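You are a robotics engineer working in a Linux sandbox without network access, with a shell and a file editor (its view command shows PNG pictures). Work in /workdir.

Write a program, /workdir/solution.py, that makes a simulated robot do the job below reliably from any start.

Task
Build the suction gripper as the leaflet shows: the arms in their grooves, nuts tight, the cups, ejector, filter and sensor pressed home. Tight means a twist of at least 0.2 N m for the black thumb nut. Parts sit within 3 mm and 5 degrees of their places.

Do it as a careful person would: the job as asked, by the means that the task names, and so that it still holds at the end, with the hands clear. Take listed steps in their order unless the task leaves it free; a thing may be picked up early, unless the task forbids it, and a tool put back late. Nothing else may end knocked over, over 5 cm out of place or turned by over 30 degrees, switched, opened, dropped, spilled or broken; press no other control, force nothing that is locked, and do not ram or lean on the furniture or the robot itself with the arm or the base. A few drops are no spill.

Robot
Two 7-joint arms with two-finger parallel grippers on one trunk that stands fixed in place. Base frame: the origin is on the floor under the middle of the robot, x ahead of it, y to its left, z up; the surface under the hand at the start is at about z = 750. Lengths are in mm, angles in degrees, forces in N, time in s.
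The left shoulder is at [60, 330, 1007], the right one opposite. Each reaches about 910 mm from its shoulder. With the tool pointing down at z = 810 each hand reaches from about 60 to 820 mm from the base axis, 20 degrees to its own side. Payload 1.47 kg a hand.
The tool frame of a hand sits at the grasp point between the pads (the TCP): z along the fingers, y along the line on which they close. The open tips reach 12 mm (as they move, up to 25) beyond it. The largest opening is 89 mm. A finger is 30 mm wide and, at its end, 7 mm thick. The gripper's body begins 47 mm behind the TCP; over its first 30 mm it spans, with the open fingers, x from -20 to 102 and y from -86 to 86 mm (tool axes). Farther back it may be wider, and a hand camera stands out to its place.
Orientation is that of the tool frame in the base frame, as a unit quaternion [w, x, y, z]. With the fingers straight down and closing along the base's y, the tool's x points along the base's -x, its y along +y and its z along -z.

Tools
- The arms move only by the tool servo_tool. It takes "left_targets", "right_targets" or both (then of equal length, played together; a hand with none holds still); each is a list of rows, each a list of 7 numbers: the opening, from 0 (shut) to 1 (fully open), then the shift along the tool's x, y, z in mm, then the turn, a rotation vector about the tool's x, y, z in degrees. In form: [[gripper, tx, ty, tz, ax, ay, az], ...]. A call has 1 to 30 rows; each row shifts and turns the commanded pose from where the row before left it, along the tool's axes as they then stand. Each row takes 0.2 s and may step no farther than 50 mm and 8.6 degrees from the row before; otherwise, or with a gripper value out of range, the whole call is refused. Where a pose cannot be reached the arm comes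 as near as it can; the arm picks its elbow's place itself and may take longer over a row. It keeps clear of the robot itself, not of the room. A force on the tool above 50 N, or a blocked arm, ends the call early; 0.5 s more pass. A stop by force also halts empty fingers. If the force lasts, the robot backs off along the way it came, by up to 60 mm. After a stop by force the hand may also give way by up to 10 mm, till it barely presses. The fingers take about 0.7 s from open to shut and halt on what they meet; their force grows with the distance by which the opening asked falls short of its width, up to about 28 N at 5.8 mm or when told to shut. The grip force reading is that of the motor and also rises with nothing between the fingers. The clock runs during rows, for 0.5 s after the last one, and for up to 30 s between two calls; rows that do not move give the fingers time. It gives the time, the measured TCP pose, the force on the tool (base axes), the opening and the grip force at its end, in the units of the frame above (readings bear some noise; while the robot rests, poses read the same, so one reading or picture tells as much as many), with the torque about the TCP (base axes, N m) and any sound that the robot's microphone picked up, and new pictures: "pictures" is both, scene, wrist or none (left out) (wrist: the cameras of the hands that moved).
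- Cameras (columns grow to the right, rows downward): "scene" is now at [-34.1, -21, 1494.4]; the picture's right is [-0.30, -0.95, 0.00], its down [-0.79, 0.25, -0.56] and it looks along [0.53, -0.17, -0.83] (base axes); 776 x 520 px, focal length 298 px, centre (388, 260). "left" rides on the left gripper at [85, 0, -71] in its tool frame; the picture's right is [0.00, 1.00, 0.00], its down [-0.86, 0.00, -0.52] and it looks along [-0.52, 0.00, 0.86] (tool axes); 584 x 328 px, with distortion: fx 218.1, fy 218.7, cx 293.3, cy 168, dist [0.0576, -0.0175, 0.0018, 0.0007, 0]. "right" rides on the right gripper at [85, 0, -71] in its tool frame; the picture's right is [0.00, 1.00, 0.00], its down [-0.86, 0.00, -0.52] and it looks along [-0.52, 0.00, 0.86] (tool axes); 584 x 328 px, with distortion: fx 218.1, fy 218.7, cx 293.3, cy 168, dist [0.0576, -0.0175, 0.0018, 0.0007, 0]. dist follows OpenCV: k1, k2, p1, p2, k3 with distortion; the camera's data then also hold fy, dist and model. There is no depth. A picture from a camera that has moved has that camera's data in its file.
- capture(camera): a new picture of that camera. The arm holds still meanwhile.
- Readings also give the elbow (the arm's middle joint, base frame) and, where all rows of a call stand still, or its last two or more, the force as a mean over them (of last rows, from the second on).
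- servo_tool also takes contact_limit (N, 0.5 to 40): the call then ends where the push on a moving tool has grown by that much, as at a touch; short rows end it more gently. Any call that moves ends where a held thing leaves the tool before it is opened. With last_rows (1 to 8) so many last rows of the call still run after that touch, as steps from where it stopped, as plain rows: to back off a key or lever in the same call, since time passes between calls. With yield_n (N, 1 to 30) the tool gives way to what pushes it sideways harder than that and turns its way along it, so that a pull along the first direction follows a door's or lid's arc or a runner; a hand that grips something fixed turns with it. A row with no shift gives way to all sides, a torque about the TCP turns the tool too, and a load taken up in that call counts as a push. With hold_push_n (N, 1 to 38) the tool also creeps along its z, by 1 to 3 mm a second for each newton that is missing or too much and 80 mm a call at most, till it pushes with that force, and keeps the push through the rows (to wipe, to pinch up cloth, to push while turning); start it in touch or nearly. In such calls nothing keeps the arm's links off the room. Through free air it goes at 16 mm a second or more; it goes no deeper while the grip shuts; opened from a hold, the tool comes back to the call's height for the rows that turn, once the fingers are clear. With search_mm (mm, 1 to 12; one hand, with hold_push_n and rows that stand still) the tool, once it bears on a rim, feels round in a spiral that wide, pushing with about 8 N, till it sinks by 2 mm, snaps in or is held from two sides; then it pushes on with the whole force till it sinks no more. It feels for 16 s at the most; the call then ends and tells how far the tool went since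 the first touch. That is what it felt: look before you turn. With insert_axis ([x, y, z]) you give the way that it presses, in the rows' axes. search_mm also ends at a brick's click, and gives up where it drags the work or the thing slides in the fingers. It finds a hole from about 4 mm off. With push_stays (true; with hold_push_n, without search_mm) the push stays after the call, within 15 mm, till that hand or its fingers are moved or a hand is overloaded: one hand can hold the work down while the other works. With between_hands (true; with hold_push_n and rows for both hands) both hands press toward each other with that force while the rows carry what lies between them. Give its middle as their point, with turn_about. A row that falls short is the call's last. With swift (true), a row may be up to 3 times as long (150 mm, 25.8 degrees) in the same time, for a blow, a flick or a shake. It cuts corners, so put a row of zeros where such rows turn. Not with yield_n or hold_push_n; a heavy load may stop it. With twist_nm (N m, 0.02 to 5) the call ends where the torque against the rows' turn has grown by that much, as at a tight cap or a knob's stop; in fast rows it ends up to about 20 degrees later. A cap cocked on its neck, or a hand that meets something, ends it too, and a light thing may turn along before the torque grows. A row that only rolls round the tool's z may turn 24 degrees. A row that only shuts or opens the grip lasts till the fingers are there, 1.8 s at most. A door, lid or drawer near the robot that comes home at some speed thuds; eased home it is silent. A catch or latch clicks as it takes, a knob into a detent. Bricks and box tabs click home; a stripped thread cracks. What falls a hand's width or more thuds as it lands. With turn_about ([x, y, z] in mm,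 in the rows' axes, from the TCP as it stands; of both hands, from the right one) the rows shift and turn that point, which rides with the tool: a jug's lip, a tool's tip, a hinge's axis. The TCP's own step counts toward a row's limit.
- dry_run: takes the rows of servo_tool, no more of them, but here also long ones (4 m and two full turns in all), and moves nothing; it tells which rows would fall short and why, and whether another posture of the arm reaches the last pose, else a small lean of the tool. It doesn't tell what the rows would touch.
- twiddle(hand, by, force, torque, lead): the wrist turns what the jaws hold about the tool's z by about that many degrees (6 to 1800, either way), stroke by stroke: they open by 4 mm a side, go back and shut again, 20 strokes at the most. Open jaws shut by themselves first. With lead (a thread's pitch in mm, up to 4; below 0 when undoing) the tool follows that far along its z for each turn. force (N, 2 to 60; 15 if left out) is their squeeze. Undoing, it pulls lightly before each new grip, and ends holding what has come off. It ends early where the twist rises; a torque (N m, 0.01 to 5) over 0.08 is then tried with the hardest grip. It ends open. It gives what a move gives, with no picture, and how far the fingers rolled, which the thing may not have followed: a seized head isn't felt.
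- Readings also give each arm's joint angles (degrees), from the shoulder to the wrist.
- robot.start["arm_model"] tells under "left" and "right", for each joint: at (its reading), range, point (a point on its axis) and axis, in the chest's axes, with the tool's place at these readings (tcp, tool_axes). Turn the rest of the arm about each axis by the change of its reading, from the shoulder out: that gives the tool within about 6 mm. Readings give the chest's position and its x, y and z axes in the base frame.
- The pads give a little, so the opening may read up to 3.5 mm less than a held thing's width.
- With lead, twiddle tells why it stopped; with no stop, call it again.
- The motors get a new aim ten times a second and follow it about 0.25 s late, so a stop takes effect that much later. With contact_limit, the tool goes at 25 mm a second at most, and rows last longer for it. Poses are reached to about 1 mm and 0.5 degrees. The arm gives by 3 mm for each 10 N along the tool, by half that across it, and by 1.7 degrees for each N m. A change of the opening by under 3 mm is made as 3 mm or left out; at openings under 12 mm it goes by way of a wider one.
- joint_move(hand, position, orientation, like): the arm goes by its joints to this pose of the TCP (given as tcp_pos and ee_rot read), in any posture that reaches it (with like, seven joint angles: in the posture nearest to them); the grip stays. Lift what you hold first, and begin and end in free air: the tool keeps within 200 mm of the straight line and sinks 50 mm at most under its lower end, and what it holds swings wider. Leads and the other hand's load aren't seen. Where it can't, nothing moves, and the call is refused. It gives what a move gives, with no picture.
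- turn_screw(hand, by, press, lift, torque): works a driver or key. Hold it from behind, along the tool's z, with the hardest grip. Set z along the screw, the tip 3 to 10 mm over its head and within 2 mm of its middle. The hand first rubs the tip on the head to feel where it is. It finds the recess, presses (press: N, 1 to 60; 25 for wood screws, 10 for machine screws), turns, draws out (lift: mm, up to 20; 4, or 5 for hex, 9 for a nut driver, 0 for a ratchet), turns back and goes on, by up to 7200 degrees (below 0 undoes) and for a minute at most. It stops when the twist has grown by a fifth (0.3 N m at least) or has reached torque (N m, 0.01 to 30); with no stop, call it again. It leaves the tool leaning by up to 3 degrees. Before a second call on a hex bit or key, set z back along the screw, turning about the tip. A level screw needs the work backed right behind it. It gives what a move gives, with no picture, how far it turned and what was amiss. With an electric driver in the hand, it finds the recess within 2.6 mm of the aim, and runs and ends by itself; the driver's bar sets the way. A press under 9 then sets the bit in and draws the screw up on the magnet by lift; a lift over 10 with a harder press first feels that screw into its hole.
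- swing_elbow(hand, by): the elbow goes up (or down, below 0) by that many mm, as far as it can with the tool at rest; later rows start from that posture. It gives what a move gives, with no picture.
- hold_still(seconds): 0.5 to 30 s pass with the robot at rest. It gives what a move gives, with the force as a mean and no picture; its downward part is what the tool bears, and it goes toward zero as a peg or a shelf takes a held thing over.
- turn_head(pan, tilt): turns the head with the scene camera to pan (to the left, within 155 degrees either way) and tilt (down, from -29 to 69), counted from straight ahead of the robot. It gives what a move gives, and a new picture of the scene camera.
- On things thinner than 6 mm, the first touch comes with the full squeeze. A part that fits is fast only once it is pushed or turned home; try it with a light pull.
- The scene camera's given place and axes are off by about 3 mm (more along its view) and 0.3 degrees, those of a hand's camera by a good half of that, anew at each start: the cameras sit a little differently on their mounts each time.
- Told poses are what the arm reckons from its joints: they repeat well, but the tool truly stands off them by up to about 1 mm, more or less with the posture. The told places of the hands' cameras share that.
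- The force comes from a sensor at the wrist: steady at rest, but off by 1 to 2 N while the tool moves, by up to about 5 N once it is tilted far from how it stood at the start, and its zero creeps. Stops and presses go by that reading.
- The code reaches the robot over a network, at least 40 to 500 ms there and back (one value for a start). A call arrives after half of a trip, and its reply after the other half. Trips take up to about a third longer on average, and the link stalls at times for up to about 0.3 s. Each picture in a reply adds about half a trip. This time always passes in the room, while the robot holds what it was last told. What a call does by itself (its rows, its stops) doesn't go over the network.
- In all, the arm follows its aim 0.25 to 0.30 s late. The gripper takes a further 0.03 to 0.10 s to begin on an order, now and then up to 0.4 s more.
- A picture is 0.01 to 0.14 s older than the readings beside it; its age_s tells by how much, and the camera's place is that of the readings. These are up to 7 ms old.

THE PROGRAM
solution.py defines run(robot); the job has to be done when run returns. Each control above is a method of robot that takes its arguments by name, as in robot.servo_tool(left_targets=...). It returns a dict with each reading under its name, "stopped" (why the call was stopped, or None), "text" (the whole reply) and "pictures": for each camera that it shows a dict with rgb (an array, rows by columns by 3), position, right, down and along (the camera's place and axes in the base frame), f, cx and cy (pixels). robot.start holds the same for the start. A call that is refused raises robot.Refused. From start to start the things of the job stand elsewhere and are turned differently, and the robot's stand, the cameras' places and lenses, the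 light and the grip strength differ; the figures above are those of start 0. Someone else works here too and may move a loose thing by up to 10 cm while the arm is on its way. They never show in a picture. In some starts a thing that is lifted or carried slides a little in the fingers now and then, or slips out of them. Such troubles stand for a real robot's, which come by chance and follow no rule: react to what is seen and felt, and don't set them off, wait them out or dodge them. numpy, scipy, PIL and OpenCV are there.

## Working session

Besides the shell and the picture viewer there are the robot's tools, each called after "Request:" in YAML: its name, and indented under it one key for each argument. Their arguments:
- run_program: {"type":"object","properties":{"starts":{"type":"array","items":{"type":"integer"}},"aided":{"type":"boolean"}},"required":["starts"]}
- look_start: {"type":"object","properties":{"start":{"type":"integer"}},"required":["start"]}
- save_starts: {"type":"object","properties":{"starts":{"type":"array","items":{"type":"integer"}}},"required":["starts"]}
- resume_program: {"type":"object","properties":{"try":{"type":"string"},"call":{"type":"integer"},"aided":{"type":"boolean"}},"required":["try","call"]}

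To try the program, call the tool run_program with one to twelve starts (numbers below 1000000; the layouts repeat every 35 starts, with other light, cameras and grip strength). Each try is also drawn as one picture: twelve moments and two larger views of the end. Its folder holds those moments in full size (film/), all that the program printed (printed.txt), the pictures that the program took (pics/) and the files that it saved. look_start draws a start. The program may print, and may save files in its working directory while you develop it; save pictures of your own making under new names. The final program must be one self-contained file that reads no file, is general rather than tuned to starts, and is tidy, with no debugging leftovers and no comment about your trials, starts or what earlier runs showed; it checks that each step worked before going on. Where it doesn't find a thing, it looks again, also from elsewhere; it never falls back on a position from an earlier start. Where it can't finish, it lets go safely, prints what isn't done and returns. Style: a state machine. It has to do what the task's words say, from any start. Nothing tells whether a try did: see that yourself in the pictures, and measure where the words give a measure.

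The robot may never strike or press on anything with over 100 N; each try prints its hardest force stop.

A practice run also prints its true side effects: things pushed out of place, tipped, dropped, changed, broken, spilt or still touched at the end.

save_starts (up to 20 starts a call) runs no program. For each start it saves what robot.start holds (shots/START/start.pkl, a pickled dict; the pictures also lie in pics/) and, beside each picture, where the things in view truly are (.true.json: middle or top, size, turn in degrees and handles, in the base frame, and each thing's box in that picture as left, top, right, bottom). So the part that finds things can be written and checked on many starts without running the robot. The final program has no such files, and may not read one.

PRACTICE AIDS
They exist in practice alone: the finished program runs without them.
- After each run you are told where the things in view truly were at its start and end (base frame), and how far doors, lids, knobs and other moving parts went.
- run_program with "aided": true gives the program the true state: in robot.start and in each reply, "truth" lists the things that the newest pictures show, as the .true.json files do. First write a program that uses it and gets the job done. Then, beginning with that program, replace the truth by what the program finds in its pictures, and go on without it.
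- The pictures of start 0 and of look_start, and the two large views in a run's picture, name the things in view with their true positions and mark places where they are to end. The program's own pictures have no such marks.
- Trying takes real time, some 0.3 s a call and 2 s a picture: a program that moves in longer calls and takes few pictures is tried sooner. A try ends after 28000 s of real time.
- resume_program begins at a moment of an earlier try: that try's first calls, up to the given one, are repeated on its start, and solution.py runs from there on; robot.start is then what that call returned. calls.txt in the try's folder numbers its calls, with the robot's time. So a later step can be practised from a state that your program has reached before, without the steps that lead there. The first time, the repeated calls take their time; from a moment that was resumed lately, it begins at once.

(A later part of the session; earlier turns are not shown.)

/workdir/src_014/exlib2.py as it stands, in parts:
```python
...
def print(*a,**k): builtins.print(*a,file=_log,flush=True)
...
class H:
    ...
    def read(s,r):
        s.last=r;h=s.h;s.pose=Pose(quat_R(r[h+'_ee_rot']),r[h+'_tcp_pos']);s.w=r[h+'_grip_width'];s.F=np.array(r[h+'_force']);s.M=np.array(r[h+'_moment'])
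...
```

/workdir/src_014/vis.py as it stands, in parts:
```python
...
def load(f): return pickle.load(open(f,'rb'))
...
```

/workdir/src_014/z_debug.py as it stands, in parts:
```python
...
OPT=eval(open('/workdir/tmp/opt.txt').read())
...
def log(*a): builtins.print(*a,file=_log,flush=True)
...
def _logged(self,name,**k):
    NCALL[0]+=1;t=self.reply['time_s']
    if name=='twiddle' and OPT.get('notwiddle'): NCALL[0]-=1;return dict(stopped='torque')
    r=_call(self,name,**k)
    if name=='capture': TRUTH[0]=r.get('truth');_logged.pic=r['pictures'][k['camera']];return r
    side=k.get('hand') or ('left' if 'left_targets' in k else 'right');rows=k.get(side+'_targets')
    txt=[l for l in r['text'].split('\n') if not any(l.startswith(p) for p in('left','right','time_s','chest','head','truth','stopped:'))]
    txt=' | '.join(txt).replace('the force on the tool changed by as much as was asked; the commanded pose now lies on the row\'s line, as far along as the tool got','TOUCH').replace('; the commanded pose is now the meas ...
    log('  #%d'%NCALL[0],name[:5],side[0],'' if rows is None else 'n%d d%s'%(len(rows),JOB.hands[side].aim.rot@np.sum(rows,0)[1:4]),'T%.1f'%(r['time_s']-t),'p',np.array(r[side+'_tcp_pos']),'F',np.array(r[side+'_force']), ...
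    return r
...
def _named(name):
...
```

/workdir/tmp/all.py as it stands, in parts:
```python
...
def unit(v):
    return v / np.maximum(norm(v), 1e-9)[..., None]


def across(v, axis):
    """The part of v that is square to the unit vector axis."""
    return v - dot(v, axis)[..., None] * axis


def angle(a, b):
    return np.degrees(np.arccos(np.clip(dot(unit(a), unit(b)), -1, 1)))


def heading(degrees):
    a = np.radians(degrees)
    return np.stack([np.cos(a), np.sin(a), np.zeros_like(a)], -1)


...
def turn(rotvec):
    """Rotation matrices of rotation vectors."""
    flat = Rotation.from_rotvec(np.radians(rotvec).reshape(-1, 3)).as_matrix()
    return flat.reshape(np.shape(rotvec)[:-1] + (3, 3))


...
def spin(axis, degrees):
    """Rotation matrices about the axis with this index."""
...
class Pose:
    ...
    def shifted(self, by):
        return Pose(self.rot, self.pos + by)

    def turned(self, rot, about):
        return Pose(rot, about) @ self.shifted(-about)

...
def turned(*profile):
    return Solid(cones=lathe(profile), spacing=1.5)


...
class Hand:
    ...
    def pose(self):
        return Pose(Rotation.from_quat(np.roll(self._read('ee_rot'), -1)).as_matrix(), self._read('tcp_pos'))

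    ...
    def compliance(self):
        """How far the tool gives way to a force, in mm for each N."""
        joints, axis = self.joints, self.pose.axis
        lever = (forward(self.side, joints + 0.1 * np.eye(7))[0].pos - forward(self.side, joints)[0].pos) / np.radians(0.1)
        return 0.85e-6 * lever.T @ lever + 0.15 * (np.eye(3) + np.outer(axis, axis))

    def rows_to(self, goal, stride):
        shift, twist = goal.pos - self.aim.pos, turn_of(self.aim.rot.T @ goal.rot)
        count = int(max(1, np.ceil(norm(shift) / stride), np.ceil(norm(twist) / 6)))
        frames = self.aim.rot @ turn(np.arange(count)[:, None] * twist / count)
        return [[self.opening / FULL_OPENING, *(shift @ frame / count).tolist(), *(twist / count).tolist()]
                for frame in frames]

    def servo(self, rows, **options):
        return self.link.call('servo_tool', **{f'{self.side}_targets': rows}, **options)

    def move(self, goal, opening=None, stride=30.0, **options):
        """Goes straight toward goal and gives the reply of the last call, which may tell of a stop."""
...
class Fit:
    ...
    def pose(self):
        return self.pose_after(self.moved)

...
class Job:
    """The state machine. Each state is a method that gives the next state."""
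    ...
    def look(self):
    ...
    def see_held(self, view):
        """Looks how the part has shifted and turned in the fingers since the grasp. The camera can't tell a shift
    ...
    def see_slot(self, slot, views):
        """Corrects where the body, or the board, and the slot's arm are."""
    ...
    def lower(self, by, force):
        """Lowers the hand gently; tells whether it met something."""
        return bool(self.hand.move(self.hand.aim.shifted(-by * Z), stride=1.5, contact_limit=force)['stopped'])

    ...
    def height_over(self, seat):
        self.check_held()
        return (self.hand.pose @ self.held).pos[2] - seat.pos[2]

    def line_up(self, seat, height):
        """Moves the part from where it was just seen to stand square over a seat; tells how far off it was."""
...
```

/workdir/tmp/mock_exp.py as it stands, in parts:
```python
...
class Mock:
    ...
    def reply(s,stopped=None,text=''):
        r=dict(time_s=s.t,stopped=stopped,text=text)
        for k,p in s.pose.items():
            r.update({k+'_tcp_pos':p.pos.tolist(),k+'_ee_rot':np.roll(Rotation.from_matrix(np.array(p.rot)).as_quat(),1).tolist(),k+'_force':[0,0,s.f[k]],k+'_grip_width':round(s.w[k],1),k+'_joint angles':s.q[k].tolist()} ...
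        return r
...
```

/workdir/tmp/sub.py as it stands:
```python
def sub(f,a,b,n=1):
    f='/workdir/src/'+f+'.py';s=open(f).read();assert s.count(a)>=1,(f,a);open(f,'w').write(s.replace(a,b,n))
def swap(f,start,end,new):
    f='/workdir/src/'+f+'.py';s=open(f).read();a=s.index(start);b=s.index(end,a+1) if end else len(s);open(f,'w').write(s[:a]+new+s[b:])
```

```bash
cd /workdir && cat src/f_plan.py
```

```text
# ---------------------------------------------------------------- planning

TIP = 25.0          # how far the fingers reach beyond the TCP when they hold a part
HOVER = 55.0        # from how far off a grasp is looked at
STOPOVER = 10.0     # the cost of setting a part down for a new grip


def thinned(points, spacing):
    return points[np.unique(np.round(points / spacing), axis=0, return_index=True)[1]]


@functools.lru_cache(maxsize=None)
def gripper_points(width):
    """Points on the fingertips, on the rest of the gripper, and on the wrist."""
    tips = jaws(width).skin(5.5)
    rest = np.r_[jaws(width).skin(12), PALM.skin(16)]
    wrist = grid((-100, -50, 0, 50, 100), (-30, 30), (-200, -250))
    return thinned(tips[tips[:, 2] > -15], 3), thinned(rest[rest[:, 2] < -8], 9), wrist


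class Room:
    """What the gripper has to keep clear of: with a margin or, snugly, with hardly any and brushing the cloth."""

    def __init__(self, world, without, more=()):
        self.reliefs = {snug: [world.relief(without, snug).plus(more).widened(by) for by in margins]
                        for snug, margins in ((False, (4, 10, 30)), (True, (2, 6, 26)))}

    def gaps(self, tools, width, snug, least, target=()):
        """How far the gripper is above things at each pose; it isn't worked out in full under least.
        The target counts for the fingertips alone, without a margin round it."""
        reliefs = [self.reliefs[snug][0].plus(target), *self.reliefs[snug][1:]]
        gaps = np.full(len(tools), np.inf)
        for relief, points, spare in zip(reliefs, gripper_points(round(width)), (0, 3, 20)):
            todo = np.flatnonzero(gaps >= least)
            for batch in np.array_split(todo, len(todo) // 400 + 1):
                gaps[batch] = np.minimum(gaps[batch], relief.gaps(tools[batch](points)).min(-1) - spare)
        return gaps


@dataclass
class Hold:
    """A way for a hand to hold a part at some pose."""
    cost: float
    side: str
    tool: Pose
    grip: Pose              # the tool in the part's frame
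    joints: np.ndarray
    opening: float

    @property
    def hover(self):
        return self.tool.shifted(HOVER * way_out(self.tool))


def way_out(tool):
    """The steepest way along which a part slides out from between the pads."""
    return unit(across(Z, tool.rot[..., 1]))


@dataclass
class Grips:
    """Poses of the tool in a part's frame, with their costs. The jaws open round the part unless they press on it."""
    kind: Kind
    tools: Pose
    costs: np.ndarray
    pressing: bool = False

    @property
    def span(self):
        return 0 if self.pressing else 2 * self.kind.solid.high[1]

    @property
    def shut(self):
        return self.kind.squashed or self.span

    def spun(self, pose):
        """The poses that look like this one, as the part is alike all round or from both ends."""
        spins = np.arange(0, 360, 180 if self.kind.is_arm else 15)
        if not self.kind.is_arm and 50 < angle(pose.axis, Z) < 130:
            pose = tumbled(self.kind, guess_of(self.kind, pose))
            spins = grid((0, 180), (0, -6, 6, -13, 13, -22, 22, -32, 32)).sum(1)
        return pose @ Pose(spin(2, spins))

    def holds(self, room, pose, least, sides=tuple(SHOULDER), bias=None):
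        """For each side, the best hold with each grip on a part at this pose, as one Hold of arrays.
        least is the gap that the fingers should keep over things."""
        tools = Pose.stack([self.spun(pose)[:, None] @ self.tools])
        lean, roll = angle(tools.axis, -Z), abs(90 - angle(tools.rot[..., 1], Z))
        costs = np.where((lean < 61.5) & (roll < 36), (lean / 40) ** 2 + (roll / 15) ** 2, np.inf)
        costs += np.resize(self.costs, len(tools))
        todo = np.flatnonzero(np.isfinite(costs))
        _, samples, groups = np.unique(np.round(np.c_[tools.rot[todo].reshape(-1, 9) * 20, tools.pos[todo] / 50]),
                                       axis=0, return_index=True, return_inverse=True)
        reach = {side: np.full(len(tools), np.inf) for side in sides}
        for side in sides:
            nearer = tools[todo[samples]].shifted(5 * unit(SHOULDER[side] - pose.pos))
            reach[side][todo] = best_posture(side, nearer, HOVER)[1][groups.ravel()]
        todo = np.flatnonzero(np.isfinite(np.min(list(reach.values()), 0)))
        openings = np.zeros(len(tools))
        tight, openings[todo] = self._tightness(room, pose, tools[todo], least)
        costs[todo] += tight
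        found, count = {}, len(self.tools)
        for side in sides:
            own = np.where(np.isfinite(reach[side]), costs, np.inf) + (bias(side, tools) if bias else 0)
            best = (own + reach[side]).reshape(-1, count).argmin(0) * count + np.arange(count)
            joints, total, todo = np.zeros((count, 7)), own[best], np.isfinite(own[best])
            joints[todo], awkward = best_posture(side, tools[best[todo]], HOVER)
            total[todo] += awkward
            found[side] = Hold(total, side, tools[best], self.tools, joints, openings[best])
        return found

    def _tightness(self, room, pose, tools, least):
        """The cost of how near to things the gripper comes at each pose, and the opening to come with."""
        costs, openings = np.full(len(tools), np.inf), np.zeros(len(tools))
        target, out, floor = [(self.kind.solid, pose)], way_out(tools), least - 1.7
        shut = room.gaps(tools, self.shut, True, floor)
        for more, snug, dearer in (22, False, 0), (11, False, 2.5), (7, True, 7):
            opening = self.span and self.span + more
            todo = np.flatnonzero((shut >= floor) & (costs > dearer))
            gaps = np.minimum(shut[todo], room.gaps(tools[todo], opening, snug, floor, target))
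            for off in 15, 45:
                swept = (out[todo, 2] < 0.99) & (gaps >= floor)
                on_way = tools[todo[swept]].shifted(off * out[todo[swept]])
                gaps[swept] = np.minimum(gaps[swept], room.gaps(on_way, opening, snug, floor, target))
            cost = dearer + 0.4 * np.maximum(least + 2.5 - gaps, 0) + 2.5 * np.maximum(least - gaps, 0)
            better = (gaps >= floor) & (cost < costs[todo])
            costs[todo[better]], openings[todo[better]] = cost[better], opening
        return costs, openings


def best_hold(holds, extra=None):
    """The cheapest of the holds, counting extra for each side and grip; None if there is none."""
    totals = {side: hold.cost + (extra[side] if extra else 0) for side, hold in holds.items()}
    side = min(totals, key=lambda side: totals[side].min())
    hold, i = holds[side], totals[side].argmin()
    if np.isfinite(totals[side][i]):
        return Hold(totals[side][i], side, hold.tool[i], hold.grip[i], hold.joints[i], hold.opening[i])


def pinch(kind, tool):
    """Shuts the pads on a part from a pose in its frame: gives the centred pose and what it costs to carry
    the part so, or None if the pads would have no sure hold."""
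    skin = kind.solid.skin(1.5)
    points = tool.inverse()(skin)
    x, y, z = points.T
    inset = np.min([15 - abs(x), TIP - z, z - TIP + 36, FULL_OPENING / 2 - abs(y)], 0)
    crest = (skin[:, 2] <= 14) | (abs(skin[:, 1]) < 0.1) if kind.is_arm else abs(skin[:, 0]) < 0.1
    patches, reaches, depth = [], [], np.inf
    for side in y, -y:
        reaches.append(min(side[inset > -3.5].max(initial=-99), kind.squashed / 2 or 99))
        touching = crest & (inset > 2) & (side > reaches[-1] - (0.4 if kind.is_arm else 1))
        patches.append(points[touching][:, ::2])
        depth = min(depth, inset[touching].max(initial=0))
    if not depth or sum(reaches) > 2 * kind.solid.high[1] + 8 or ((z < -40) & (abs(y) < 60) & (x > -45) & (x < 115)).any():
        return None
    centres = np.array([patch.mean(0) for patch in patches])
    skew = norm(centres[0] - centres[1]) / sum(reaches)
    if not 0 <= skew < 0.5:
        return None
    centre, shift = centres.mean(0), (reaches[0] - reaches[1]) / 2
    extent = min(3.5 * norm(patch.std(0)) for patch in patches)
    lever = norm(tool.inverse()(kind.solid.middle) - vec(centre[0], shift, centre[1]))
    cost = 10 / (2 + extent) + 8 / depth + (lever / 30) ** 2 + (centre[0] / 10) ** 2 + 6 * skew
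    return tool @ Pose(pos=shift * Y), cost


def squeezed(kind, pose, width):
    """A part's pose in the tool's frame once the pads have shut to this width: an arm's bar rolls toward lying flat."""
    if not kind.is_arm or abs(pose.rot[1, 0]) > 0.5:
        return pose
    askew = 45 - (np.degrees(np.arctan2(pose.rot[1, 2], pose.rot[1, 1])) + 45) % 90
    rolled = pose @ Pose(pos=7 * Z) @ Pose(spin(0, -askew * np.linspace(0, 1, 20))) @ Pose(pos=-7 * Z)
    return rolled[abs(np.ptp(rolled(kind.solid.corners[0])[..., 1], axis=-1) - width).argmin()]


def aimed(rots, anchor, places):
    """Tool poses with each rotation that bring the anchor to each of the places (x, depth) on the pads."""
    spots = np.c_[places[:, 0], np.zeros(len(places)), TIP - places[:, 1]]
    return Pose.stack([Pose(rots, anchor)[:, None] @ Pose(pos=-spots)])


@functools.lru_cache(maxsize=None)
def carrying_grips(kind):
    height = kind.tips + 6
    if kind.is_arm:
        lean, roll = grid(np.arange(-45, 46, 15), np.arange(-105, 106, 15)).T
        tools = [aimed(spin(0, roll) @ spin(1, 180 + lean), vec(x, 0, height), grid([0], np.arange(0, 16, 3)))
                 for x in (0, -25, 25, -50, 50)]
        yaw, lean = grid((-90, 90), np.arange(-105, 106, 15)).T
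        tools.append(aimed(spin(2, yaw) @ spin(1, 180 + lean), vec(kind.reach, 0, 29),
                           grid(np.arange(-12, 13, 4), np.arange(-3, 16, 2))))
    else:
        places = grid(np.arange(-15, 16, 5), np.arange(-12, 22, 3))
        places[:, 1] += places[:, 0] / 5 % 3
        tools = [aimed(spin(1, 180 + np.arange(-165, 181, 15)), height * Z, places)]
    tools, costs = zip(*filter(None, (pinch(kind, tool) for tool in Pose.stack(tools))))
    return Grips(kind, Pose.stack(tools), np.array(costs))


def turning_grips():
    """Grips with the tool's axis on a nut's."""
    leans = vec(0, -1.5, 1.5, -3, 3, -5, 5)
    return Grips(NUT, aimed(spin(1, 180 + leans), 13 * Z, grid([0], [8])), leans ** 2)


def seating_grips(kind):
    """Grips on a cup that stands on its nipple."""
    leans = np.arange(-18, 19, 3)
    return Grips(kind, aimed(spin(1, 180 + leans), kind.solid.high[2] * Z, grid([0], [kind.solid.high[2] - kind.tips])),
                 (leans / 6) ** 2)


def pressing_grips(kind):
    """Poses of the shut fingertips a little above a fitting."""
    leans = np.arange(-24, 25, 6)
    return Grips(kind, aimed(spin(1, 180 + leans), kind.solid.high[2] * Z, grid([0], [-9])), (leans / 8) ** 2, pressing=True)


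def mounting_cost(kind, grips):
    """How ill the grips suit putting a part into its slot."""
    tips = grips(TIP * Z)[..., 2]
    off = grips.inverse()((kind.tips + 6) * Z)
    return ((angle(grips.axis, -Z) / kind.lean) ** 2 + ((90 - angle(grips.rot[..., 1], Z)) / 6) ** 2
            + ((tips - kind.tips) / 6) ** 2 + (off[..., 0] / 12) ** 2 + (off[..., 1] / 6) ** 2)


@dataclass(eq=False)
class Stop:
    """A place to let a part go: a slot, or a free spot where it then comes to rest."""
    pose: Pose
    rest: Pose
    slot: Slot = None
    cost: float = 0.0       # of all that remains to be done from there


class Route:
    """The cheapest way to get a part into a slot, with stops for new grips where they pay; or, with no slot,
    to get it out of the way. Further stops are only weighed while the way is dear without them."""

    def __init__(self, world, part, slot, bias):
        self.world, self.part, self.slot, self.bias = world, part, slot, bias
        self.grips = carrying_grips(part.kind)
        self.room = Room(world, [part])
        self.stops, self.stages = [], 0
        self.onward = {side: np.full(len(self.grips.tools), np.inf) for side in SHOULDER}

    def free_spot(self):
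        """A place on the bare table before the board with room round it."""
        relief, table = self.world.relief([self.part]), self.world.board.pos[2] - BOARD_THICKNESS
        spots = grid(np.arange(320, 471, 10), np.arange(-350, 351, 10), [table])
        size = norm(self.part.kind.solid.high - self.part.kind.solid.low) / 2
        worth = -0.1 * norm(spots - vec(420, 0 if self.slot else -300, table))
        for over, margin, weight in (1, 15, 4), (BOARD_THICKNESS + 1, 70, 1):
            room = cv2.distanceTransform((relief.heights < table + over).view(np.uint8), cv2.DIST_L2, 5) * Relief.CELL
            worth += weight * np.minimum(room.ravel()[relief.cells(spots)], size + margin)
        return spots[worth.argmax()]

    def rests(self, upright):
        """Yields, for each way to leave the part standing or lying, the stops that end in it."""
        kind, world, spot = self.part.kind, self.world, self.free_spot()

        def resting(yaw, tilt, drop=0):
            pose = tumbled(kind, np.r_[spot, yaw, (0, tilt) if kind.is_arm else (tilt, 0)])
            return pose.shifted((spot[2] + drop - pose(kind.solid.skin(1.5))[:, 2].min()) * Z)

        if upright and kind in FITTINGS:
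            taken = [other.pose.pos for other in world.parts]
            for socket in world.sockets:
                if norm(taken - world.seat(socket).pos).min() > 25:
                    yield [Stop(world.seat(socket), world.seat(socket), socket)]
        elif upright:
            for yaw in (0, 90) if kind.is_arm else (0,):
                yield [Stop(resting(yaw, tilt, abs(tilt) / 8), resting(yaw, 0), cost=(tilt / 15) ** 2)
                       for tilt in ((0, -12, 12, -24, 24) if kind.is_arm else (0,))]
        else:
            tilt = max(rest for rest in kind.rests if rest < 180)
            for yaw in range(0, 360, 45) if kind.is_arm else range(30, 360, 60):
                yield [Stop(resting(yaw, tilt + more), resting(yaw, tilt), cost=abs(more) / 6)
                       for more in ((0, -15) if kind.is_arm else (0, 12))]

    def deepen(self):
        """Weighs the next stops: the slot itself, then standing rests, then lying ones."""
        self.stages += 1
        stops = []
        if self.stages == 1 and self.slot:
            stops = [Stop(self.world.seat(self.slot), self.world.seat(self.slot), self.slot)]
        for group in self.rests(self.stages == 2) if self.stages > 1 else ():
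            cost = 3.0 * self.stages
            if self.slot:
                again = best_hold(self.grips.holds(self.room, group[0].rest, 2.2), self.onward)
                cost = STOPOVER + again.cost if again else np.inf
            for stop in group if np.isfinite(cost) else ():
                stop.cost += cost
                stops.append(stop)
        for stop in stops:
            for side, hold in self.placings(stop, self.grips.tools, 1).items():
                self.onward[side] = np.minimum(self.onward[side], hold.cost)
        self.stops += stops

    def placings(self, stop, tools, least, sides=tuple(SHOULDER)):
        kind = self.part.kind
        costs = stop.cost + (mounting_cost(kind, tools) if stop.slot else np.zeros(len(tools)))
        return Grips(kind, tools, costs).holds(self.room, stop.pose, least, sides, self.bias)

    def enough(self, hold):
        return self.stages == 3 or hold and hold.cost < 6 + (STOPOVER + 5) * self.stages

    def pick(self):
        """The best hold on the part as it lies, or None."""
        holds = self.grips.holds(Room(self.world, [self.part]), self.part.pose, 2.2, bias=self.bias)
        while best_hold(holds) and not self.enough(best_hold(holds, self.onward)):
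            self.deepen()
        return best_hold(holds, self.onward)

    def place(self, side, grip):
        """The best stop for the part as a hand now holds it, and the hold there; None if there is none."""
        options = []
        while True:
            options += [(stop, best_hold(self.placings(stop, grip[None], 0, [side])))
                        for stop in self.stops[len(options):]]
            best = min((option for option in options if option[1]), key=lambda option: option[1].cost, default=None)
            if self.enough(best and best[1]):
                return best
            self.deepen()


def will_be_shadowed(world, part):
    """Whether the part will be hard to get at once those before it are mounted."""
    last = max(number for number, slot in enumerate(world.slots) if slot.kind is part.kind)
    ghosts = [(slot.kind.solid, world.seat(slot)) for slot in world.slots[:last] if not slot.part]
    if min((norm(across(pose(solid.skin(5)) - part.middle, Z)).min() for solid, pose in ghosts), default=999) > 110:
        return False
    now, later = (best_hold(carrying_grips(part.kind).holds(Room(world, world.loose(), things), part.pose, 2.2))
                  for things in ([], ghosts))
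    return not later or bool(now) and later.cost > now.cost + 5


def lies_on(upper, lower):
    def overhang(one, other):
        points = one.pose(one.kind.solid.skin(3))
        gaps = Relief.level(0).plus([other.thing]).gaps(points)
        return ((gaps > -1) & (gaps < 60)).sum()

    return norm(upper.middle - lower.middle) < 180 and overhang(upper, lower) > max(10, overhang(lower, upper))


def errands(world, slot):
    """Yields what may be done next toward filling a slot, the most fitting first: (part, the slot) to mount
    a part, or (part, None) to put one aside."""
    loose = sorted(world.loose(), key=lambda part: -part.middle[1])
    for part in loose:
        part.stays_free = part.stays_free or not will_be_shadowed(world, part)
        if not part.stays_free:
            yield part, slot if part.kind is slot.kind else None
    wanted = [part for part in loose if part.kind is slot.kind]
    for part in wanted:
        burdens = [other for other in loose if other is not part and lies_on(other, part)]
        for other in burdens:
            yield other, slot if other.kind is slot.kind else None
        yield part, slot
    for part in wanted:
        distances = {other: norm(other.pose(other.kind.solid.skin(5)) - part.middle).min() for other in loose}
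        yield from ((other, None) for other in sorted(loose, key=distances.get) if distances[other] < 90)


class Pilot:
    """Takes the hands through free air; the idle one waits at its side."""
    LIFTS = grid((0, 60), (0,), (60, 130, 200))

    def __init__(self, world, hands):
        self.world, self.hands = world, hands

    @staticmethod
    def outward(hand):
        return vec(1, 1 if hand.side == 'left' else -1, 1)

    def park(self, hand):
        pose = Pose(spin(2, 180 + 40 * self.outward(hand)[1]) @ DOWN, vec(300, 560, 1080) * self.outward(hand))
        if norm(hand.pose.pos - pose.pos) > 20:
            self.fly(hand, pose, best_posture(hand.side, pose[None])[0][0])

    def travel(self, hand, goal, like, load=None):
        for other in self.hands.values():
            if other is not hand:
                self.park(other)
        self.fly(hand, goal, like, load)

    def lifted(self, hand, pose, like):
        """Postures with the tool above a pose, some of them drawn toward the shoulder."""
        back = unit(across(SHOULDER[hand.side] - pose.pos, Z))
        return list(postures_near(hand.side, pose.shifted(self.LIFTS[:, :1] * back + self.LIFTS[:, 2:] * Z), like))

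    def fly(self, hand, goal, like, load=None):
        """Goes to goal by the cheapest of some ways over postures above its two ends and one high up."""
        end = postures_near(hand.side, goal[None], like)
        if not len(end):
            raise NoWay(f'the {hand.side} hand can not reach its aim')
        home = Pose(spin(2, 180) @ DOWN, vec(400, 220, 1100) * self.outward(hand))
        layers = [[hand.joints], self.lifted(hand, hand.pose, hand.joints), list(best_posture(hand.side, home[None])[0]),
                  self.lifted(hand, goal, end[0]), list(end)]
        relief = self.world.relief([load])
        reliefs = relief.widened(4), relief.widened(24)
        points = thinned(np.vstack(gripper_points(round(hand.width))), 10)
        if load:
            points = np.r_[points, thinned((hand.pose.inverse() @ load.pose)(load.kind.solid.skin(5)), 7)]
        ways = [(0.0, layers[0])]
        for layer in layers[1:]:
            ways += [min(((cost + self.leg_cost(hand, way[-1], joints, points, reliefs), way + [joints])
                          for cost, way in ways), key=lambda pair: pair[0]) for joints in layer]
        cost, way = ways[-1]
        if not np.isfinite(cost):
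            raise NoWay(f'the {hand.side} hand has no free way to its aim')
        for joints in way[1:]:
            hand.swing(joints)

    @staticmethod
    def leg_cost(hand, start, end, points, reliefs):
        """The cost of a move by the joints: inf if it would touch things or stray too far."""
        change = abs(end - start).max()
        tools = forward(hand.side, np.linspace(start, end, int(min(change, 60)) + 4))[0]
        line = tools.pos[-1] - tools.pos[0]
        along = np.clip(dot(tools.pos - tools.pos[0], line) / max(dot(line, line), 1), 0, 1)
        strays = norm(tools.pos - tools.pos[0] - along[:, None] * line).max()
        if strays > 180 or tools.pos[:, 2].min() < tools.pos[(0, -1), 2].min() - 42:
            return np.inf
        points = tools(points)
        close, wide = (relief.gaps(points).min(-1) for relief in reliefs)
        if close.min() < min(10, close[0] - 1, close[-1] - 1):
            return np.inf
        steps = norm(np.diff(points[:, ::20], axis=0)).max(-1)
        return 1 + change / 60 + np.clip(1 - wide[1:] / 30, 0, 1) @ steps / 20
```

```bash
cd /workdir && python - <<'E'
import pickle
f=open('runs/015_start22/looks.pkl','rb');L=[]
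try:
    while True: L.append(pickle.load(f))
except EOFError: pass
d=[x for x in L if x['state']=='mount'][-3]
for t in d['truth']: print(t) if any(k in t['name'] for k in ('ejector','filter','sensor','body','port')) else 0
E
grep -h EXP runs/015_start26/log.txt | sed -n '8,16p' | cut -c1-330; cat tmp/lg.sh; cat tmp/build.py
```

```text
{'name': 'red ejector', 'centre': [665.0, -121.0, 863.0], 'size': [18.0, 18.0, 46.0], 'yaw': -128.0, 'tilt': 2, 'foot_top_z': [839.0, 886.0]}
{'name': 'white filter', 'centre': [445.0, -593.0, 761.0], 'size': [22.0, 22.0, 43.0], 'yaw': 37.0, 'tilt': 90, 'foot_top_z': [745.0, 777.0]}
{'name': 'green vacuum sensor', 'centre': [486.0, -377.0, 770.0], 'size': [24.0, 24.0, 34.0], 'yaw': -91.0, 'tilt': 90, 'foot_top_z': [756.0, 784.0]}
{'name': 'gripper body', 'centre': [640.0, -170.0, 805.0], 'size': [270.0, 130.0, 94.0], 'yaw': -90.0, 'tilt': 0, 'foot_top_z': [758.0, 852.0]}
EXP ejector ejector lean 32 push 6 off [ 1.9 -1.1] touch [ 1.1 -0.5 10. ] F[-0.  -0.2  0.6] pre [0.4 0.3 8.5] F[0.5 2.  4.5] | n1 [0.4 0.3 8.5] F[0.5 2.  4.5] eased [0.5 0.3 8.3] F[0.5 1.5 4.6] | end [0.7 0.4 9.6] F[-0.7  2.   1.2] wig [ 2.1 -0.4 -2.1  0. ] T15
EXP ejector ejector lean 31 push 4 off [-0.8 -0.8] touch [-0.5 -0.5  9.8] F[-0.1  0.8  0.1] pre [-0.3  0.2  8.5] F[ 0.1 -0.8  3.4] | n2 [-0.3  0.2  8.3] F[-2.8 -1.4  2.9] eased [-0.3  0.2  8.1] F[-0.6 -0.5  3.4] | end [-0.4  0.1  9.3] F[-0.1 -0.1  1. ] wig [ 1.4 -0.6 -0.7  2. ] T17
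EXP ejector ejector lean 32 push 6 off [-0.2  0.7] touch [-0.3  0.7  9.3] F[-0.3 -0.4  1.3] pre [-0.3  0.7  9.2] F[ 0.2 -0.7  3.9] S1 S2 S3 S6 S7 S8 S10 S11 S12 S14 S15 S16 S17 | n18 [-5.7 -1.3 10.2] F[-0.2 -0.4  0.3] eased [-5.6 -1.5 10.2] F[1.  0.5 5.2] | end [-4.5 -2.2 10.2] F[-0.3 -0.5  0.6] wig [-0.3 -0.1 -3.4  0. ] T57
EXP ejector ejector lean 30 push 4 off [-1.3 -1.1] touch [-2.7 -1.1 10.2] F[-0.2 -0.5  0.8] pre [-1.7 -0.   9. ] F[1.6 2.  3.6] | n1 [-1.7 -0.   9. ] F[1.6 2.  3.6] eased [-1.6  0.2  8.5] F[-0.4 -0.2  3.4] | end [-1.4  0.4  9.4] F[-0.2 -0.1  0.5] wig [ 2.3 -0.4 -1.8  0.2] T15
EXP ejector ejector lean 1 push 4 off [-0. -0.] touch [-0.8 -0.1 10.4] F[-0.4  0.3  0.5] pre [-0.6 -0.1  9.6] F[-1.2  0.1  3.7] S1 | n2 [-0.6 -0.   9.2] F[-1.5  0.6  2.1] eased [-0.6 -0.2  8.8] F[-0.3  0.2  4.4] | end [-0.7  0.  10.5] F[ 0.2 -0.1  0.2] wig [ 1.5 -1.6 -0.1  3. ] T17
EXP ejector ejector lean 1 push 6 off [-2.   0.2] touch [-1.5 -0.2 10.6] F[ 2.8 -0.4  0.7] pre [-1.4 -0.3  9.6] F[ 2.3 -1.   3.5] S1 | n2 [-1.3 -0.4  9.1] F[0.3 0.8 2. ] eased [-1.4 -0.2  8.8] F[ 0.1 -1.1  4.6] | end [-1.2 -0.1 10.3] F[-0.8 -0.5  0.7] wig [ 1.5 -1.  -0.4  3. ] T17
EXP ejector ejector lean 1 push 4 off [-1.   0.4] touch [-1.5 -0.2 10.2] F[ 0.8 -0.2  1.4] pre [-1.6 -0.3 10. ] F[ 0.8 -0.8  3.4] S1 S2 S3 S4 S6 S7 S8 S9 S10 S11 S13 S14 S15 S17 S18 | n18 [-1.2 -0.2 10. ] F[0.8 0.3 2.8] eased [-1.2 -0.1  9.8] F[ 0.3 -0.2  4. ] | end [-1.3 -0.2 11.3] F[-0.4  0.3  0.7] wig [ 1.4 -1.  -2.1  0.4] T5
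EXP ejector ejector lean 0 push 6 off [-1.5  1.1] touch [-1.4 -0.1 11.1] F[ 1.1 -1.1  0.7] pre [-1.6  0.  10.2] F[ 1.7 -1.6  4.1] S1 | n2 [-1.5 -0.   9.7] F[ 0.1 -1.8  1.9] eased [-1.5  0.1  8.8] F[ 0.9 -1.5  3.7] | end [-1.6 -0.3 11. ] F[-1.2  1.6  1.1] wig [ 2.1 -0.3 -0.2  3.6] T17
EXP ejector ejector lean 0 push 4 off [-0.7 -0.9] touch [-1.2 -0.3 11. ] F[-0.2  0.9  0.1] pre [-1.2 -0.2  9.9] F[-1.   1.8  3.5] S1 S2 | n3 [-1.2 -0.2  9.8] F[0.9 0.2 2. ] eased [-1.4 -0.2  9.2] F[-0.3  1.   5. ] | end [-1.4 -0.1 10.6] F[-1.6 -0.9  0.6] wig [ 2.6  0.  -0.2  2.3] T18
#!/bin/bash
# lg.sh run from to : compact log
sed -n "$2,$3p" /workdir/runs/$1/log.txt | grep -v "follow_body True\|detect missing \[\]" | sed -e 's/  */ /g; s/\[ /[/g; s/ ([0-9.]*s)//; s/ real=[0-9]* cpu=[0-9]*//; s/stopped in row \([0-9]*\) ([a-z]* hand): /@\1 /; s/servo //' | cut -c1-${4:-210}
import sys,os,pickle
import numpy as np
def source(pieces):
    s=''.join(open(f'/workdir/src/{f}.py').read() for f in pieces)
    return s.replace('#COLOURS\n',open('/workdir/src/colours.txt').read())
ALL=[f[:-3] for f in sorted(os.listdir('/workdir/src')) if f[1]=='_' and f.endswith('.py') and f[0]<'z']
if __name__=='__main__':
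    open('/workdir/solution.py','w').write(source(ALL+sys.argv[1:]).rstrip()+'\n')
```

```bash
cd /workdir && cp src/z_exp.py tmp/z_exp_015.py && cat > src/z_exp.py <<'E'

# ======== experiment: ways to get a stem into its port
def _mount(self):
    slot,kind,hand=self.stop.slot,self.part.kind,self.hand
    if slot is not self.slot: return _old_mount(self)
    rng=self.random;ways=OPT['ways']
    for trial in range(OPT['trials']):
        way=ways[trial%len(ways)]
        for number,height in enumerate((12,4,4) if trial==0 else (4,)):
            view=self.look();self.see_slot(slot,[view]);self.see_held(view);self.line_up(self.world.seat(slot),slot.entry+height)
        seat=self.world.seat(slot)
        jaw=unit(across(hand.pose.rot[:,1],Z));along=np.cross(Z,jaw);B=np.array([along,jaw,Z])
        zero=hand.force
        def where(): return B@((hand.pose@self.held).pos-seat.pos)
        def F(): return B@(hand.force-zero)
        def note(s): log('   STEP',way,s,where(),F())
        def inside(): return self.height_over(seat)<6.3
        t0=self.link.reply['time_s']
        self.lower(self.height_over(seat)-slot.slack+1.5,2.5);note('touch');msg='touch %s'%where()
        def load(n,yielding=True):
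            f=hand.force-zero
            hand.move(hand.aim.shifted(hand.compliance@((f if yielding else f[2]*Z)-n*Z)),stride=0.8)
        if not inside():
            if way=='A':
                for n in 3,5,7,9,11,12:
                    load(n);note(n)
                    if inside(): break
            elif way=='D':
                hand.servo([[0]*7]*3,hold_push_n=8,search_mm=2,insert_axis=(hand.pose.rot.T@-Z).tolist());hand.aim=hand.pose;note('searched')
            else:
                load(4);load(7);note('loaded');base=hand.aim;tip=(hand.pose@self.held).pos
                for k in range(2):
                    if inside(): break
                    if way=='B': goals=[base.shifted((1.5+k)*heading(np.float64(a))) for a in range(0,721,45)]
                    if way=='C': goals=[base.turned(turn((2.5+1.5*k)*heading(np.float64(a))),tip) for a in range(0,721,45)]
                    if way=='E': goals=[base.turned(spin(2,a),tip) for a in (3,6,9,6,3,0,-3,-6,-9,-6,-3,0,3,6,9,6,3)]
                    rows=[]
                    for g in goals+[base]: rows+=hand.rows_to(g,9);hand.aim=g
                    r=hand.servo(rows)
                    if r['stopped']: hand.aim=hand.pose
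                    note('dither %s'%r['stopped'])
        msg+=' after %s F%s'%(where(),F())
        load(1);self.lower(max(self.height_over(seat)-slot.slack+1.5,1),3);load(1)
        msg+=' end %s F%s'%(where(),F())
        log('EXP',way,'IN ' if inside() else 'out',kind.name,'lean %.0f'%angle(hand.pose.axis,-Z),msg,'T%.0f'%(self.link.reply['time_s']-t0))
        hand.move(hand.aim.shifted((slot.entry+4-self.height_over(seat))*Z),stride=2)
        if self.link.reply['time_s']>OPT['limit']: break
    raise SystemExit_
class SystemExit_(Exception): pass
_old_mount=Job.mount
Job.mount=_mount;_named('mount')
_init=Job.__init__
def _init2(self,robot):
    _init(self,robot)
    for i,s in enumerate(self.world.slots): s.done=i not in OPT['only']
Job.__init__=_init2;Job.inspect=lambda self:self.finish
def will_be_shadowed(world,part): return False
E
python - <<'E'
exec(open('/workdir/tmp/sub.py').read())
sub('z_debug',"""    NCALL[0]+=1;t=self.reply['time_s']
""","""    NCALL[0]+=1;t=self.reply['time_s']
    if t>OPT.get('sim_limit',3300) or time.time()-_t0>OPT.get('real_limit',6600): raise TimeoutError('debug limit')
""")
E
echo "dict(only=[14],trials=10,ways='ABCDE',limit=520,sim_limit=600,real_limit=1300)" > tmp/opt.txt; python tmp/build.py z_debug z_exp
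```

```text
(no output)
```

Request:
run_program:
  starts: [26,22,8,43]
  aided: true

```text
start 26: the program ran to its end; ended at 305 s after 146 calls; force stops 0; side effects: sg sensor is still touched; picture: runs/016_start26/film.png
truly, at the start (base frame, mm): long silver arm middle [655.0, 250.0, 788.0], turned -90.0 degrees; short black arm middle [655.0, 188.0, 788.0], turned -90.0 degrees; long silver arm middle [655.0, 126.0, 788.0], turned -90.0 degrees; black thumb nut middle [478.0, 112.0, 767.0], turned 50.0 degrees; blue bellows cup middle [664.0, -291.0, 774.0], turned -50.0 degrees; blue bellows cup middle [790.0, -13.0, 766.0], turned 91.0 degrees; black thumb nut middle [505.0, 235.0, 767.0], turned 141.0 degrees; orange flat cup middle [584.0, -310.0, 770.0], turned -1.0 degrees; orange flat cup middle [773.0, -460.0, 762.0], turned -49.0 degrees; black thumb nut middle [493.0, 42.0, 767.0], turned 8.0 degrees; blue bellows cup middle [696.0, -424.0, 774.0], turned 142.0 degrees; blue bellows cup middle [634.0, -405.0, 774.0], turned -33.0 degrees; red ejector middle [656.0, -239.0, 767.0], turned 158.0 degrees; white filter middle [521.0, -121.0, 769.0], turned 4.0 degrees; green vacuum sensor middle [441.0, -225.0, 762.0], turned 12.0 degrees; white antistatic t-shirt middle [598.0, -571.0, 793.0], its own corners (two of the hem, then the upper outer ends) [[473.0, -577.0, 759.0], [618.0, -554.0, 752.0], [501.0, -676.0, 753.0], [516.0, -508.0, 751.0]], the middle of its top edge [725.0, -599.0, 763.0], 13% lying open
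truly, at the end (base frame, mm): long silver arm middle [655.0, 250.0, 788.0], turned -90.0 degrees; short black arm middle [655.0, 188.0, 788.0], turned -90.0 degrees; long silver arm middle [655.0, 126.0, 788.0], turned -90.0 degrees; black thumb nut middle [478.0, 112.0, 767.0], turned 50.0 degrees; blue bellows cup middle [664.0, -291.0, 774.0], turned -50.0 degrees; blue bellows cup middle [790.0, -13.0, 766.0], turned 91.0 degrees; black thumb nut middle [505.0, 235.0, 767.0], turned 141.0 degrees; orange flat cup middle [584.0, -310.0, 770.0], turned -1.0 degrees; orange flat cup middle [773.0, -460.0, 762.0], turned -49.0 degrees; black thumb nut middle [493.0, 42.0, 767.0], turned 8.0 degrees; blue bellows cup middle [696.0, -424.0, 774.0], turned 142.0 degrees; blue bellows cup middle [634.0, -405.0, 774.0], turned -33.0 degrees; red ejector middle [657.0, -237.0, 767.0], turned 68.0 degrees; white filter middle [521.0, -119.0, 769.0], turned 93.0 degrees; green vacuum sensor middle [640.0, -127.0, 857.0], turned 91.0 degrees; gripper body middle [640.0, -70.0, 805.0], turned -90.0 degrees
Traceback (most recent call last):
  File "solution.py", line 2396, in run
    try: JOB.run()
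         ~~~~~~~^^
  File "solution.py", line 1871, in run
    state = state()
  File "solution.py", line 2379, in g
    r=f(self)
  File "solution.py", line 2446, in _mount
    raise SystemExit_
<run_path>.SystemExit_

start 22: the program ran to its end; ended at 277 s after 148 calls; force stops 0; side effects: sg sensor is still touched; picture: runs/016_start22/film.png
truly, at the start (base frame, mm): long silver arm middle [655.0, 150.0, 788.0], turned -90.0 degrees; short black arm middle [655.0, 88.0, 788.0], turned -90.0 degrees; long silver arm middle [655.0, 26.0, 788.0], turned -90.0 degrees; black thumb nut middle [485.0, -159.0, 767.0], turned -7.0 degrees; blue bellows cup middle [798.0, -313.0, 766.0], turned 98.0 degrees; blue bellows cup middle [760.0, -234.0, 774.0], turned -10.0 degrees; black thumb nut middle [528.0, 47.0, 767.0], turned -179.0 degrees; orange flat cup middle [759.0, -558.0, 762.0], turned 73.0 degrees; orange flat cup middle [632.0, -519.0, 770.0], turned 170.0 degrees; black thumb nut middle [380.0, -122.0, 759.0], turned -164.0 degrees; blue bellows cup middle [690.0, -482.0, 774.0], turned -106.0 degrees; blue bellows cup middle [599.0, -445.0, 774.0], turned 66.0 degrees; red ejector middle [548.0, -177.0, 767.0], turned -1.0 degrees; white filter middle [538.0, -534.0, 769.0], turned -66.0 degrees; green vacuum sensor middle [486.0, -375.0, 770.0], turned 179.0 degrees; white antistatic t-shirt middle [598.0, -671.0, 793.0], its own corners (two of the hem, then the upper outer ends) [[473.0, -677.0, 759.0], [618.0, -654.0, 752.0], [501.0, -776.0, 753.0], [516.0, -608.0, 751.0]], the middle of its top edge [725.0, -699.0, 763.0], 13% lying open
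truly, at the end (base frame, mm): long silver arm middle [655.0, 150.0, 788.0], turned -90.0 degrees; short black arm middle [655.0, 88.0, 788.0], turned -90.0 degrees; long silver arm middle [655.0, 26.0, 788.0], turned -90.0 degrees; black thumb nut middle [485.0, -159.0, 767.0], turned -7.0 degrees; blue bellows cup middle [798.0, -313.0, 766.0], turned 98.0 degrees; blue bellows cup middle [760.0, -234.0, 774.0], turned -10.0 degrees; black thumb nut middle [528.0, 47.0, 767.0], turned -179.0 degrees; orange flat cup middle [759.0, -558.0, 762.0], turned 73.0 degrees; orange flat cup middle [632.0, -519.0, 770.0], turned 170.0 degrees; black thumb nut middle [380.0, -122.0, 759.0], turned -164.0 degrees; blue bellows cup middle [690.0, -482.0, 774.0], turned -106.0 degrees; blue bellows cup middle [599.0, -445.0, 774.0], turned 66.0 degrees; red ejector middle [548.0, -180.0, 767.0], turned -91.0 degrees; white filter middle [539.0, -533.0, 769.0], turned 21.0 degrees; green vacuum sensor middle [641.0, -227.0, 856.0], turned 167.0 degrees; gripper body middle [640.0, -170.0, 805.0], turned -90.0 degrees
Traceback (most recent call last):
  File "solution.py", line 2396, in run
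    try: JOB.run()
         ~~~~~~~^^
  File "solution.py", line 1871, in run
    state = state()
  File "solution.py", line 2379, in g
    r=f(self)
  File "solution.py", line 2446, in _mount
    raise SystemExit_
<run_path>.SystemExit_

start 8: the program ran to its end; ended at 417 s after 229 calls; force stops 0; side effects: sg sensor is still touched; picture: runs/016_start8/film.png
truly, at the start (base frame, mm): long silver arm middle [655.0, 200.0, 788.0], turned -90.0 degrees; short black arm middle [655.0, 138.0, 788.0], turned -90.0 degrees; long silver arm middle [655.0, 76.0, 788.0], turned -90.0 degrees; black thumb nut middle [537.0, 142.0, 767.0], turned 74.0 degrees; blue bellows cup middle [792.0, -222.0, 766.0], turned 87.0 degrees; blue bellows cup middle [816.0, -130.0, 771.0], turned -38.0 degrees; black thumb nut middle [478.0, -60.0, 767.0], turned -131.0 degrees; orange flat cup middle [740.0, -429.0, 770.0], turned -166.0 degrees; orange flat cup middle [625.0, -362.0, 770.0], turned 120.0 degrees; black thumb nut middle [477.0, 107.0, 767.0], turned 5.0 degrees; blue bellows cup middle [567.0, -395.0, 774.0], turned 10.0 degrees; blue bellows cup middle [646.0, -477.0, 774.0], turned 163.0 degrees; red ejector middle [752.0, -309.0, 767.0], turned 11.0 degrees; white filter middle [499.0, -266.0, 769.0], turned 0.0 degrees; green vacuum sensor middle [493.0, -362.0, 770.0], turned 97.0 degrees; gripper body middle [640.0, -120.0, 805.0], turned -90.0 degrees
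truly, at the end (base frame, mm): long silver arm middle [655.0, 200.0, 788.0], turned -90.0 degrees; short black arm middle [655.0, 138.0, 788.0], turned -90.0 degrees; long silver arm middle [655.0, 76.0, 788.0], turned -90.0 degrees; black thumb nut middle [537.0, 142.0, 767.0], turned 74.0 degrees; blue bellows cup middle [792.0, -222.0, 766.0], turned 87.0 degrees; blue bellows cup middle [816.0, -130.0, 771.0], turned -38.0 degrees; black thumb nut middle [478.0, -60.0, 767.0], turned -131.0 degrees; orange flat cup middle [740.0, -429.0, 770.0], turned -166.0 degrees; orange flat cup middle [625.0, -362.0, 770.0], turned 120.0 degrees; black thumb nut middle [477.0, 107.0, 767.0], turned 5.0 degrees; blue bellows cup middle [567.0, -395.0, 774.0], turned 10.0 degrees; blue bellows cup middle [646.0, -477.0, 774.0], turned 163.0 degrees; red ejector middle [751.0, -306.0, 767.0], turned 101.0 degrees; white filter middle [500.0, -264.0, 769.0], turned 64.0 degrees; green vacuum sensor middle [639.0, -177.0, 856.0], turned 167.0 degrees; gripper body middle [640.0, -120.0, 805.0], turned -90.0 degrees
Traceback (most recent call last):
  File "solution.py", line 2396, in run
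    try: JOB.run()
         ~~~~~~~^^
  File "solution.py", line 1871, in run
    state = state()
  File "solution.py", line 2379, in g
    r=f(self)
  File "solution.py", line 2446, in _mount
    raise SystemExit_
<run_path>.SystemExit_

start 43: the program ran to its end; ended at 297 s after 145 calls; force stops 0; side effects: sg sensor is still touched; picture: runs/016_start43/film.png
truly, at the start (base frame, mm): long silver arm middle [655.0, 200.0, 788.0], turned -90.0 degrees; short black arm middle [655.0, 138.0, 788.0], turned -90.0 degrees; long silver arm middle [655.0, 76.0, 788.0], turned -90.0 degrees; black thumb nut middle [537.0, 142.0, 767.0], turned 74.0 degrees; blue bellows cup middle [792.0, -222.0, 766.0], turned 87.0 degrees; blue bellows cup middle [816.0, -130.0, 771.0], turned -38.0 degrees; black thumb nut middle [478.0, -60.0, 767.0], turned -131.0 degrees; orange flat cup middle [740.0, -429.0, 770.0], turned -166.0 degrees; orange flat cup middle [625.0, -362.0, 770.0], turned 120.0 degrees; black thumb nut middle [477.0, 107.0, 767.0], turned 5.0 degrees; blue bellows cup middle [567.0, -395.0, 774.0], turned 10.0 degrees; blue bellows cup middle [646.0, -477.0, 774.0], turned 163.0 degrees; red ejector middle [752.0, -309.0, 767.0], turned 11.0 degrees; white filter middle [499.0, -266.0, 769.0], turned 0.0 degrees; green vacuum sensor middle [493.0, -362.0, 770.0], turned 97.0 degrees; gripper body middle [640.0, -120.0, 805.0], turned -90.0 degrees
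truly, at the end (base frame, mm): long silver arm middle [655.0, 200.0, 788.0], turned -90.0 degrees; short black arm middle [655.0, 138.0, 788.0], turned -90.0 degrees; long silver arm middle [655.0, 76.0, 788.0], turned -90.0 degrees; black thumb nut middle [537.0, 142.0, 767.0], turned 74.0 degrees; blue bellows cup middle [792.0, -222.0, 766.0], turned 87.0 degrees; blue bellows cup middle [816.0, -130.0, 771.0], turned -38.0 degrees; black thumb nut middle [478.0, -60.0, 767.0], turned -131.0 degrees; orange flat cup middle [740.0, -429.0, 770.0], turned -166.0 degrees; orange flat cup middle [625.0, -362.0, 770.0], turned 120.0 degrees; black thumb nut middle [477.0, 107.0, 767.0], turned 5.0 degrees; blue bellows cup middle [567.0, -395.0, 774.0], turned 10.0 degrees; blue bellows cup middle [646.0, -477.0, 774.0], turned 163.0 degrees; red ejector middle [751.0, -306.0, 767.0], turned 101.0 degrees; white filter middle [500.0, -264.0, 769.0], turned 64.0 degrees; green vacuum sensor middle [640.0, -176.0, 856.0], turned 168.0 degrees; gripper body middle [640.0, -120.0, 805.0], turned -90.0 degrees
Traceback (most recent call last):
  File "solution.py", line 2396, in run
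    try: JOB.run()
         ~~~~~~~^^
  File "solution.py", line 1871, in run
    state = state()
  File "solution.py", line 2379, in g
    r=f(self)
  File "solution.py", line 2446, in _mount
    raise SystemExit_
<run_path>.SystemExit_
```

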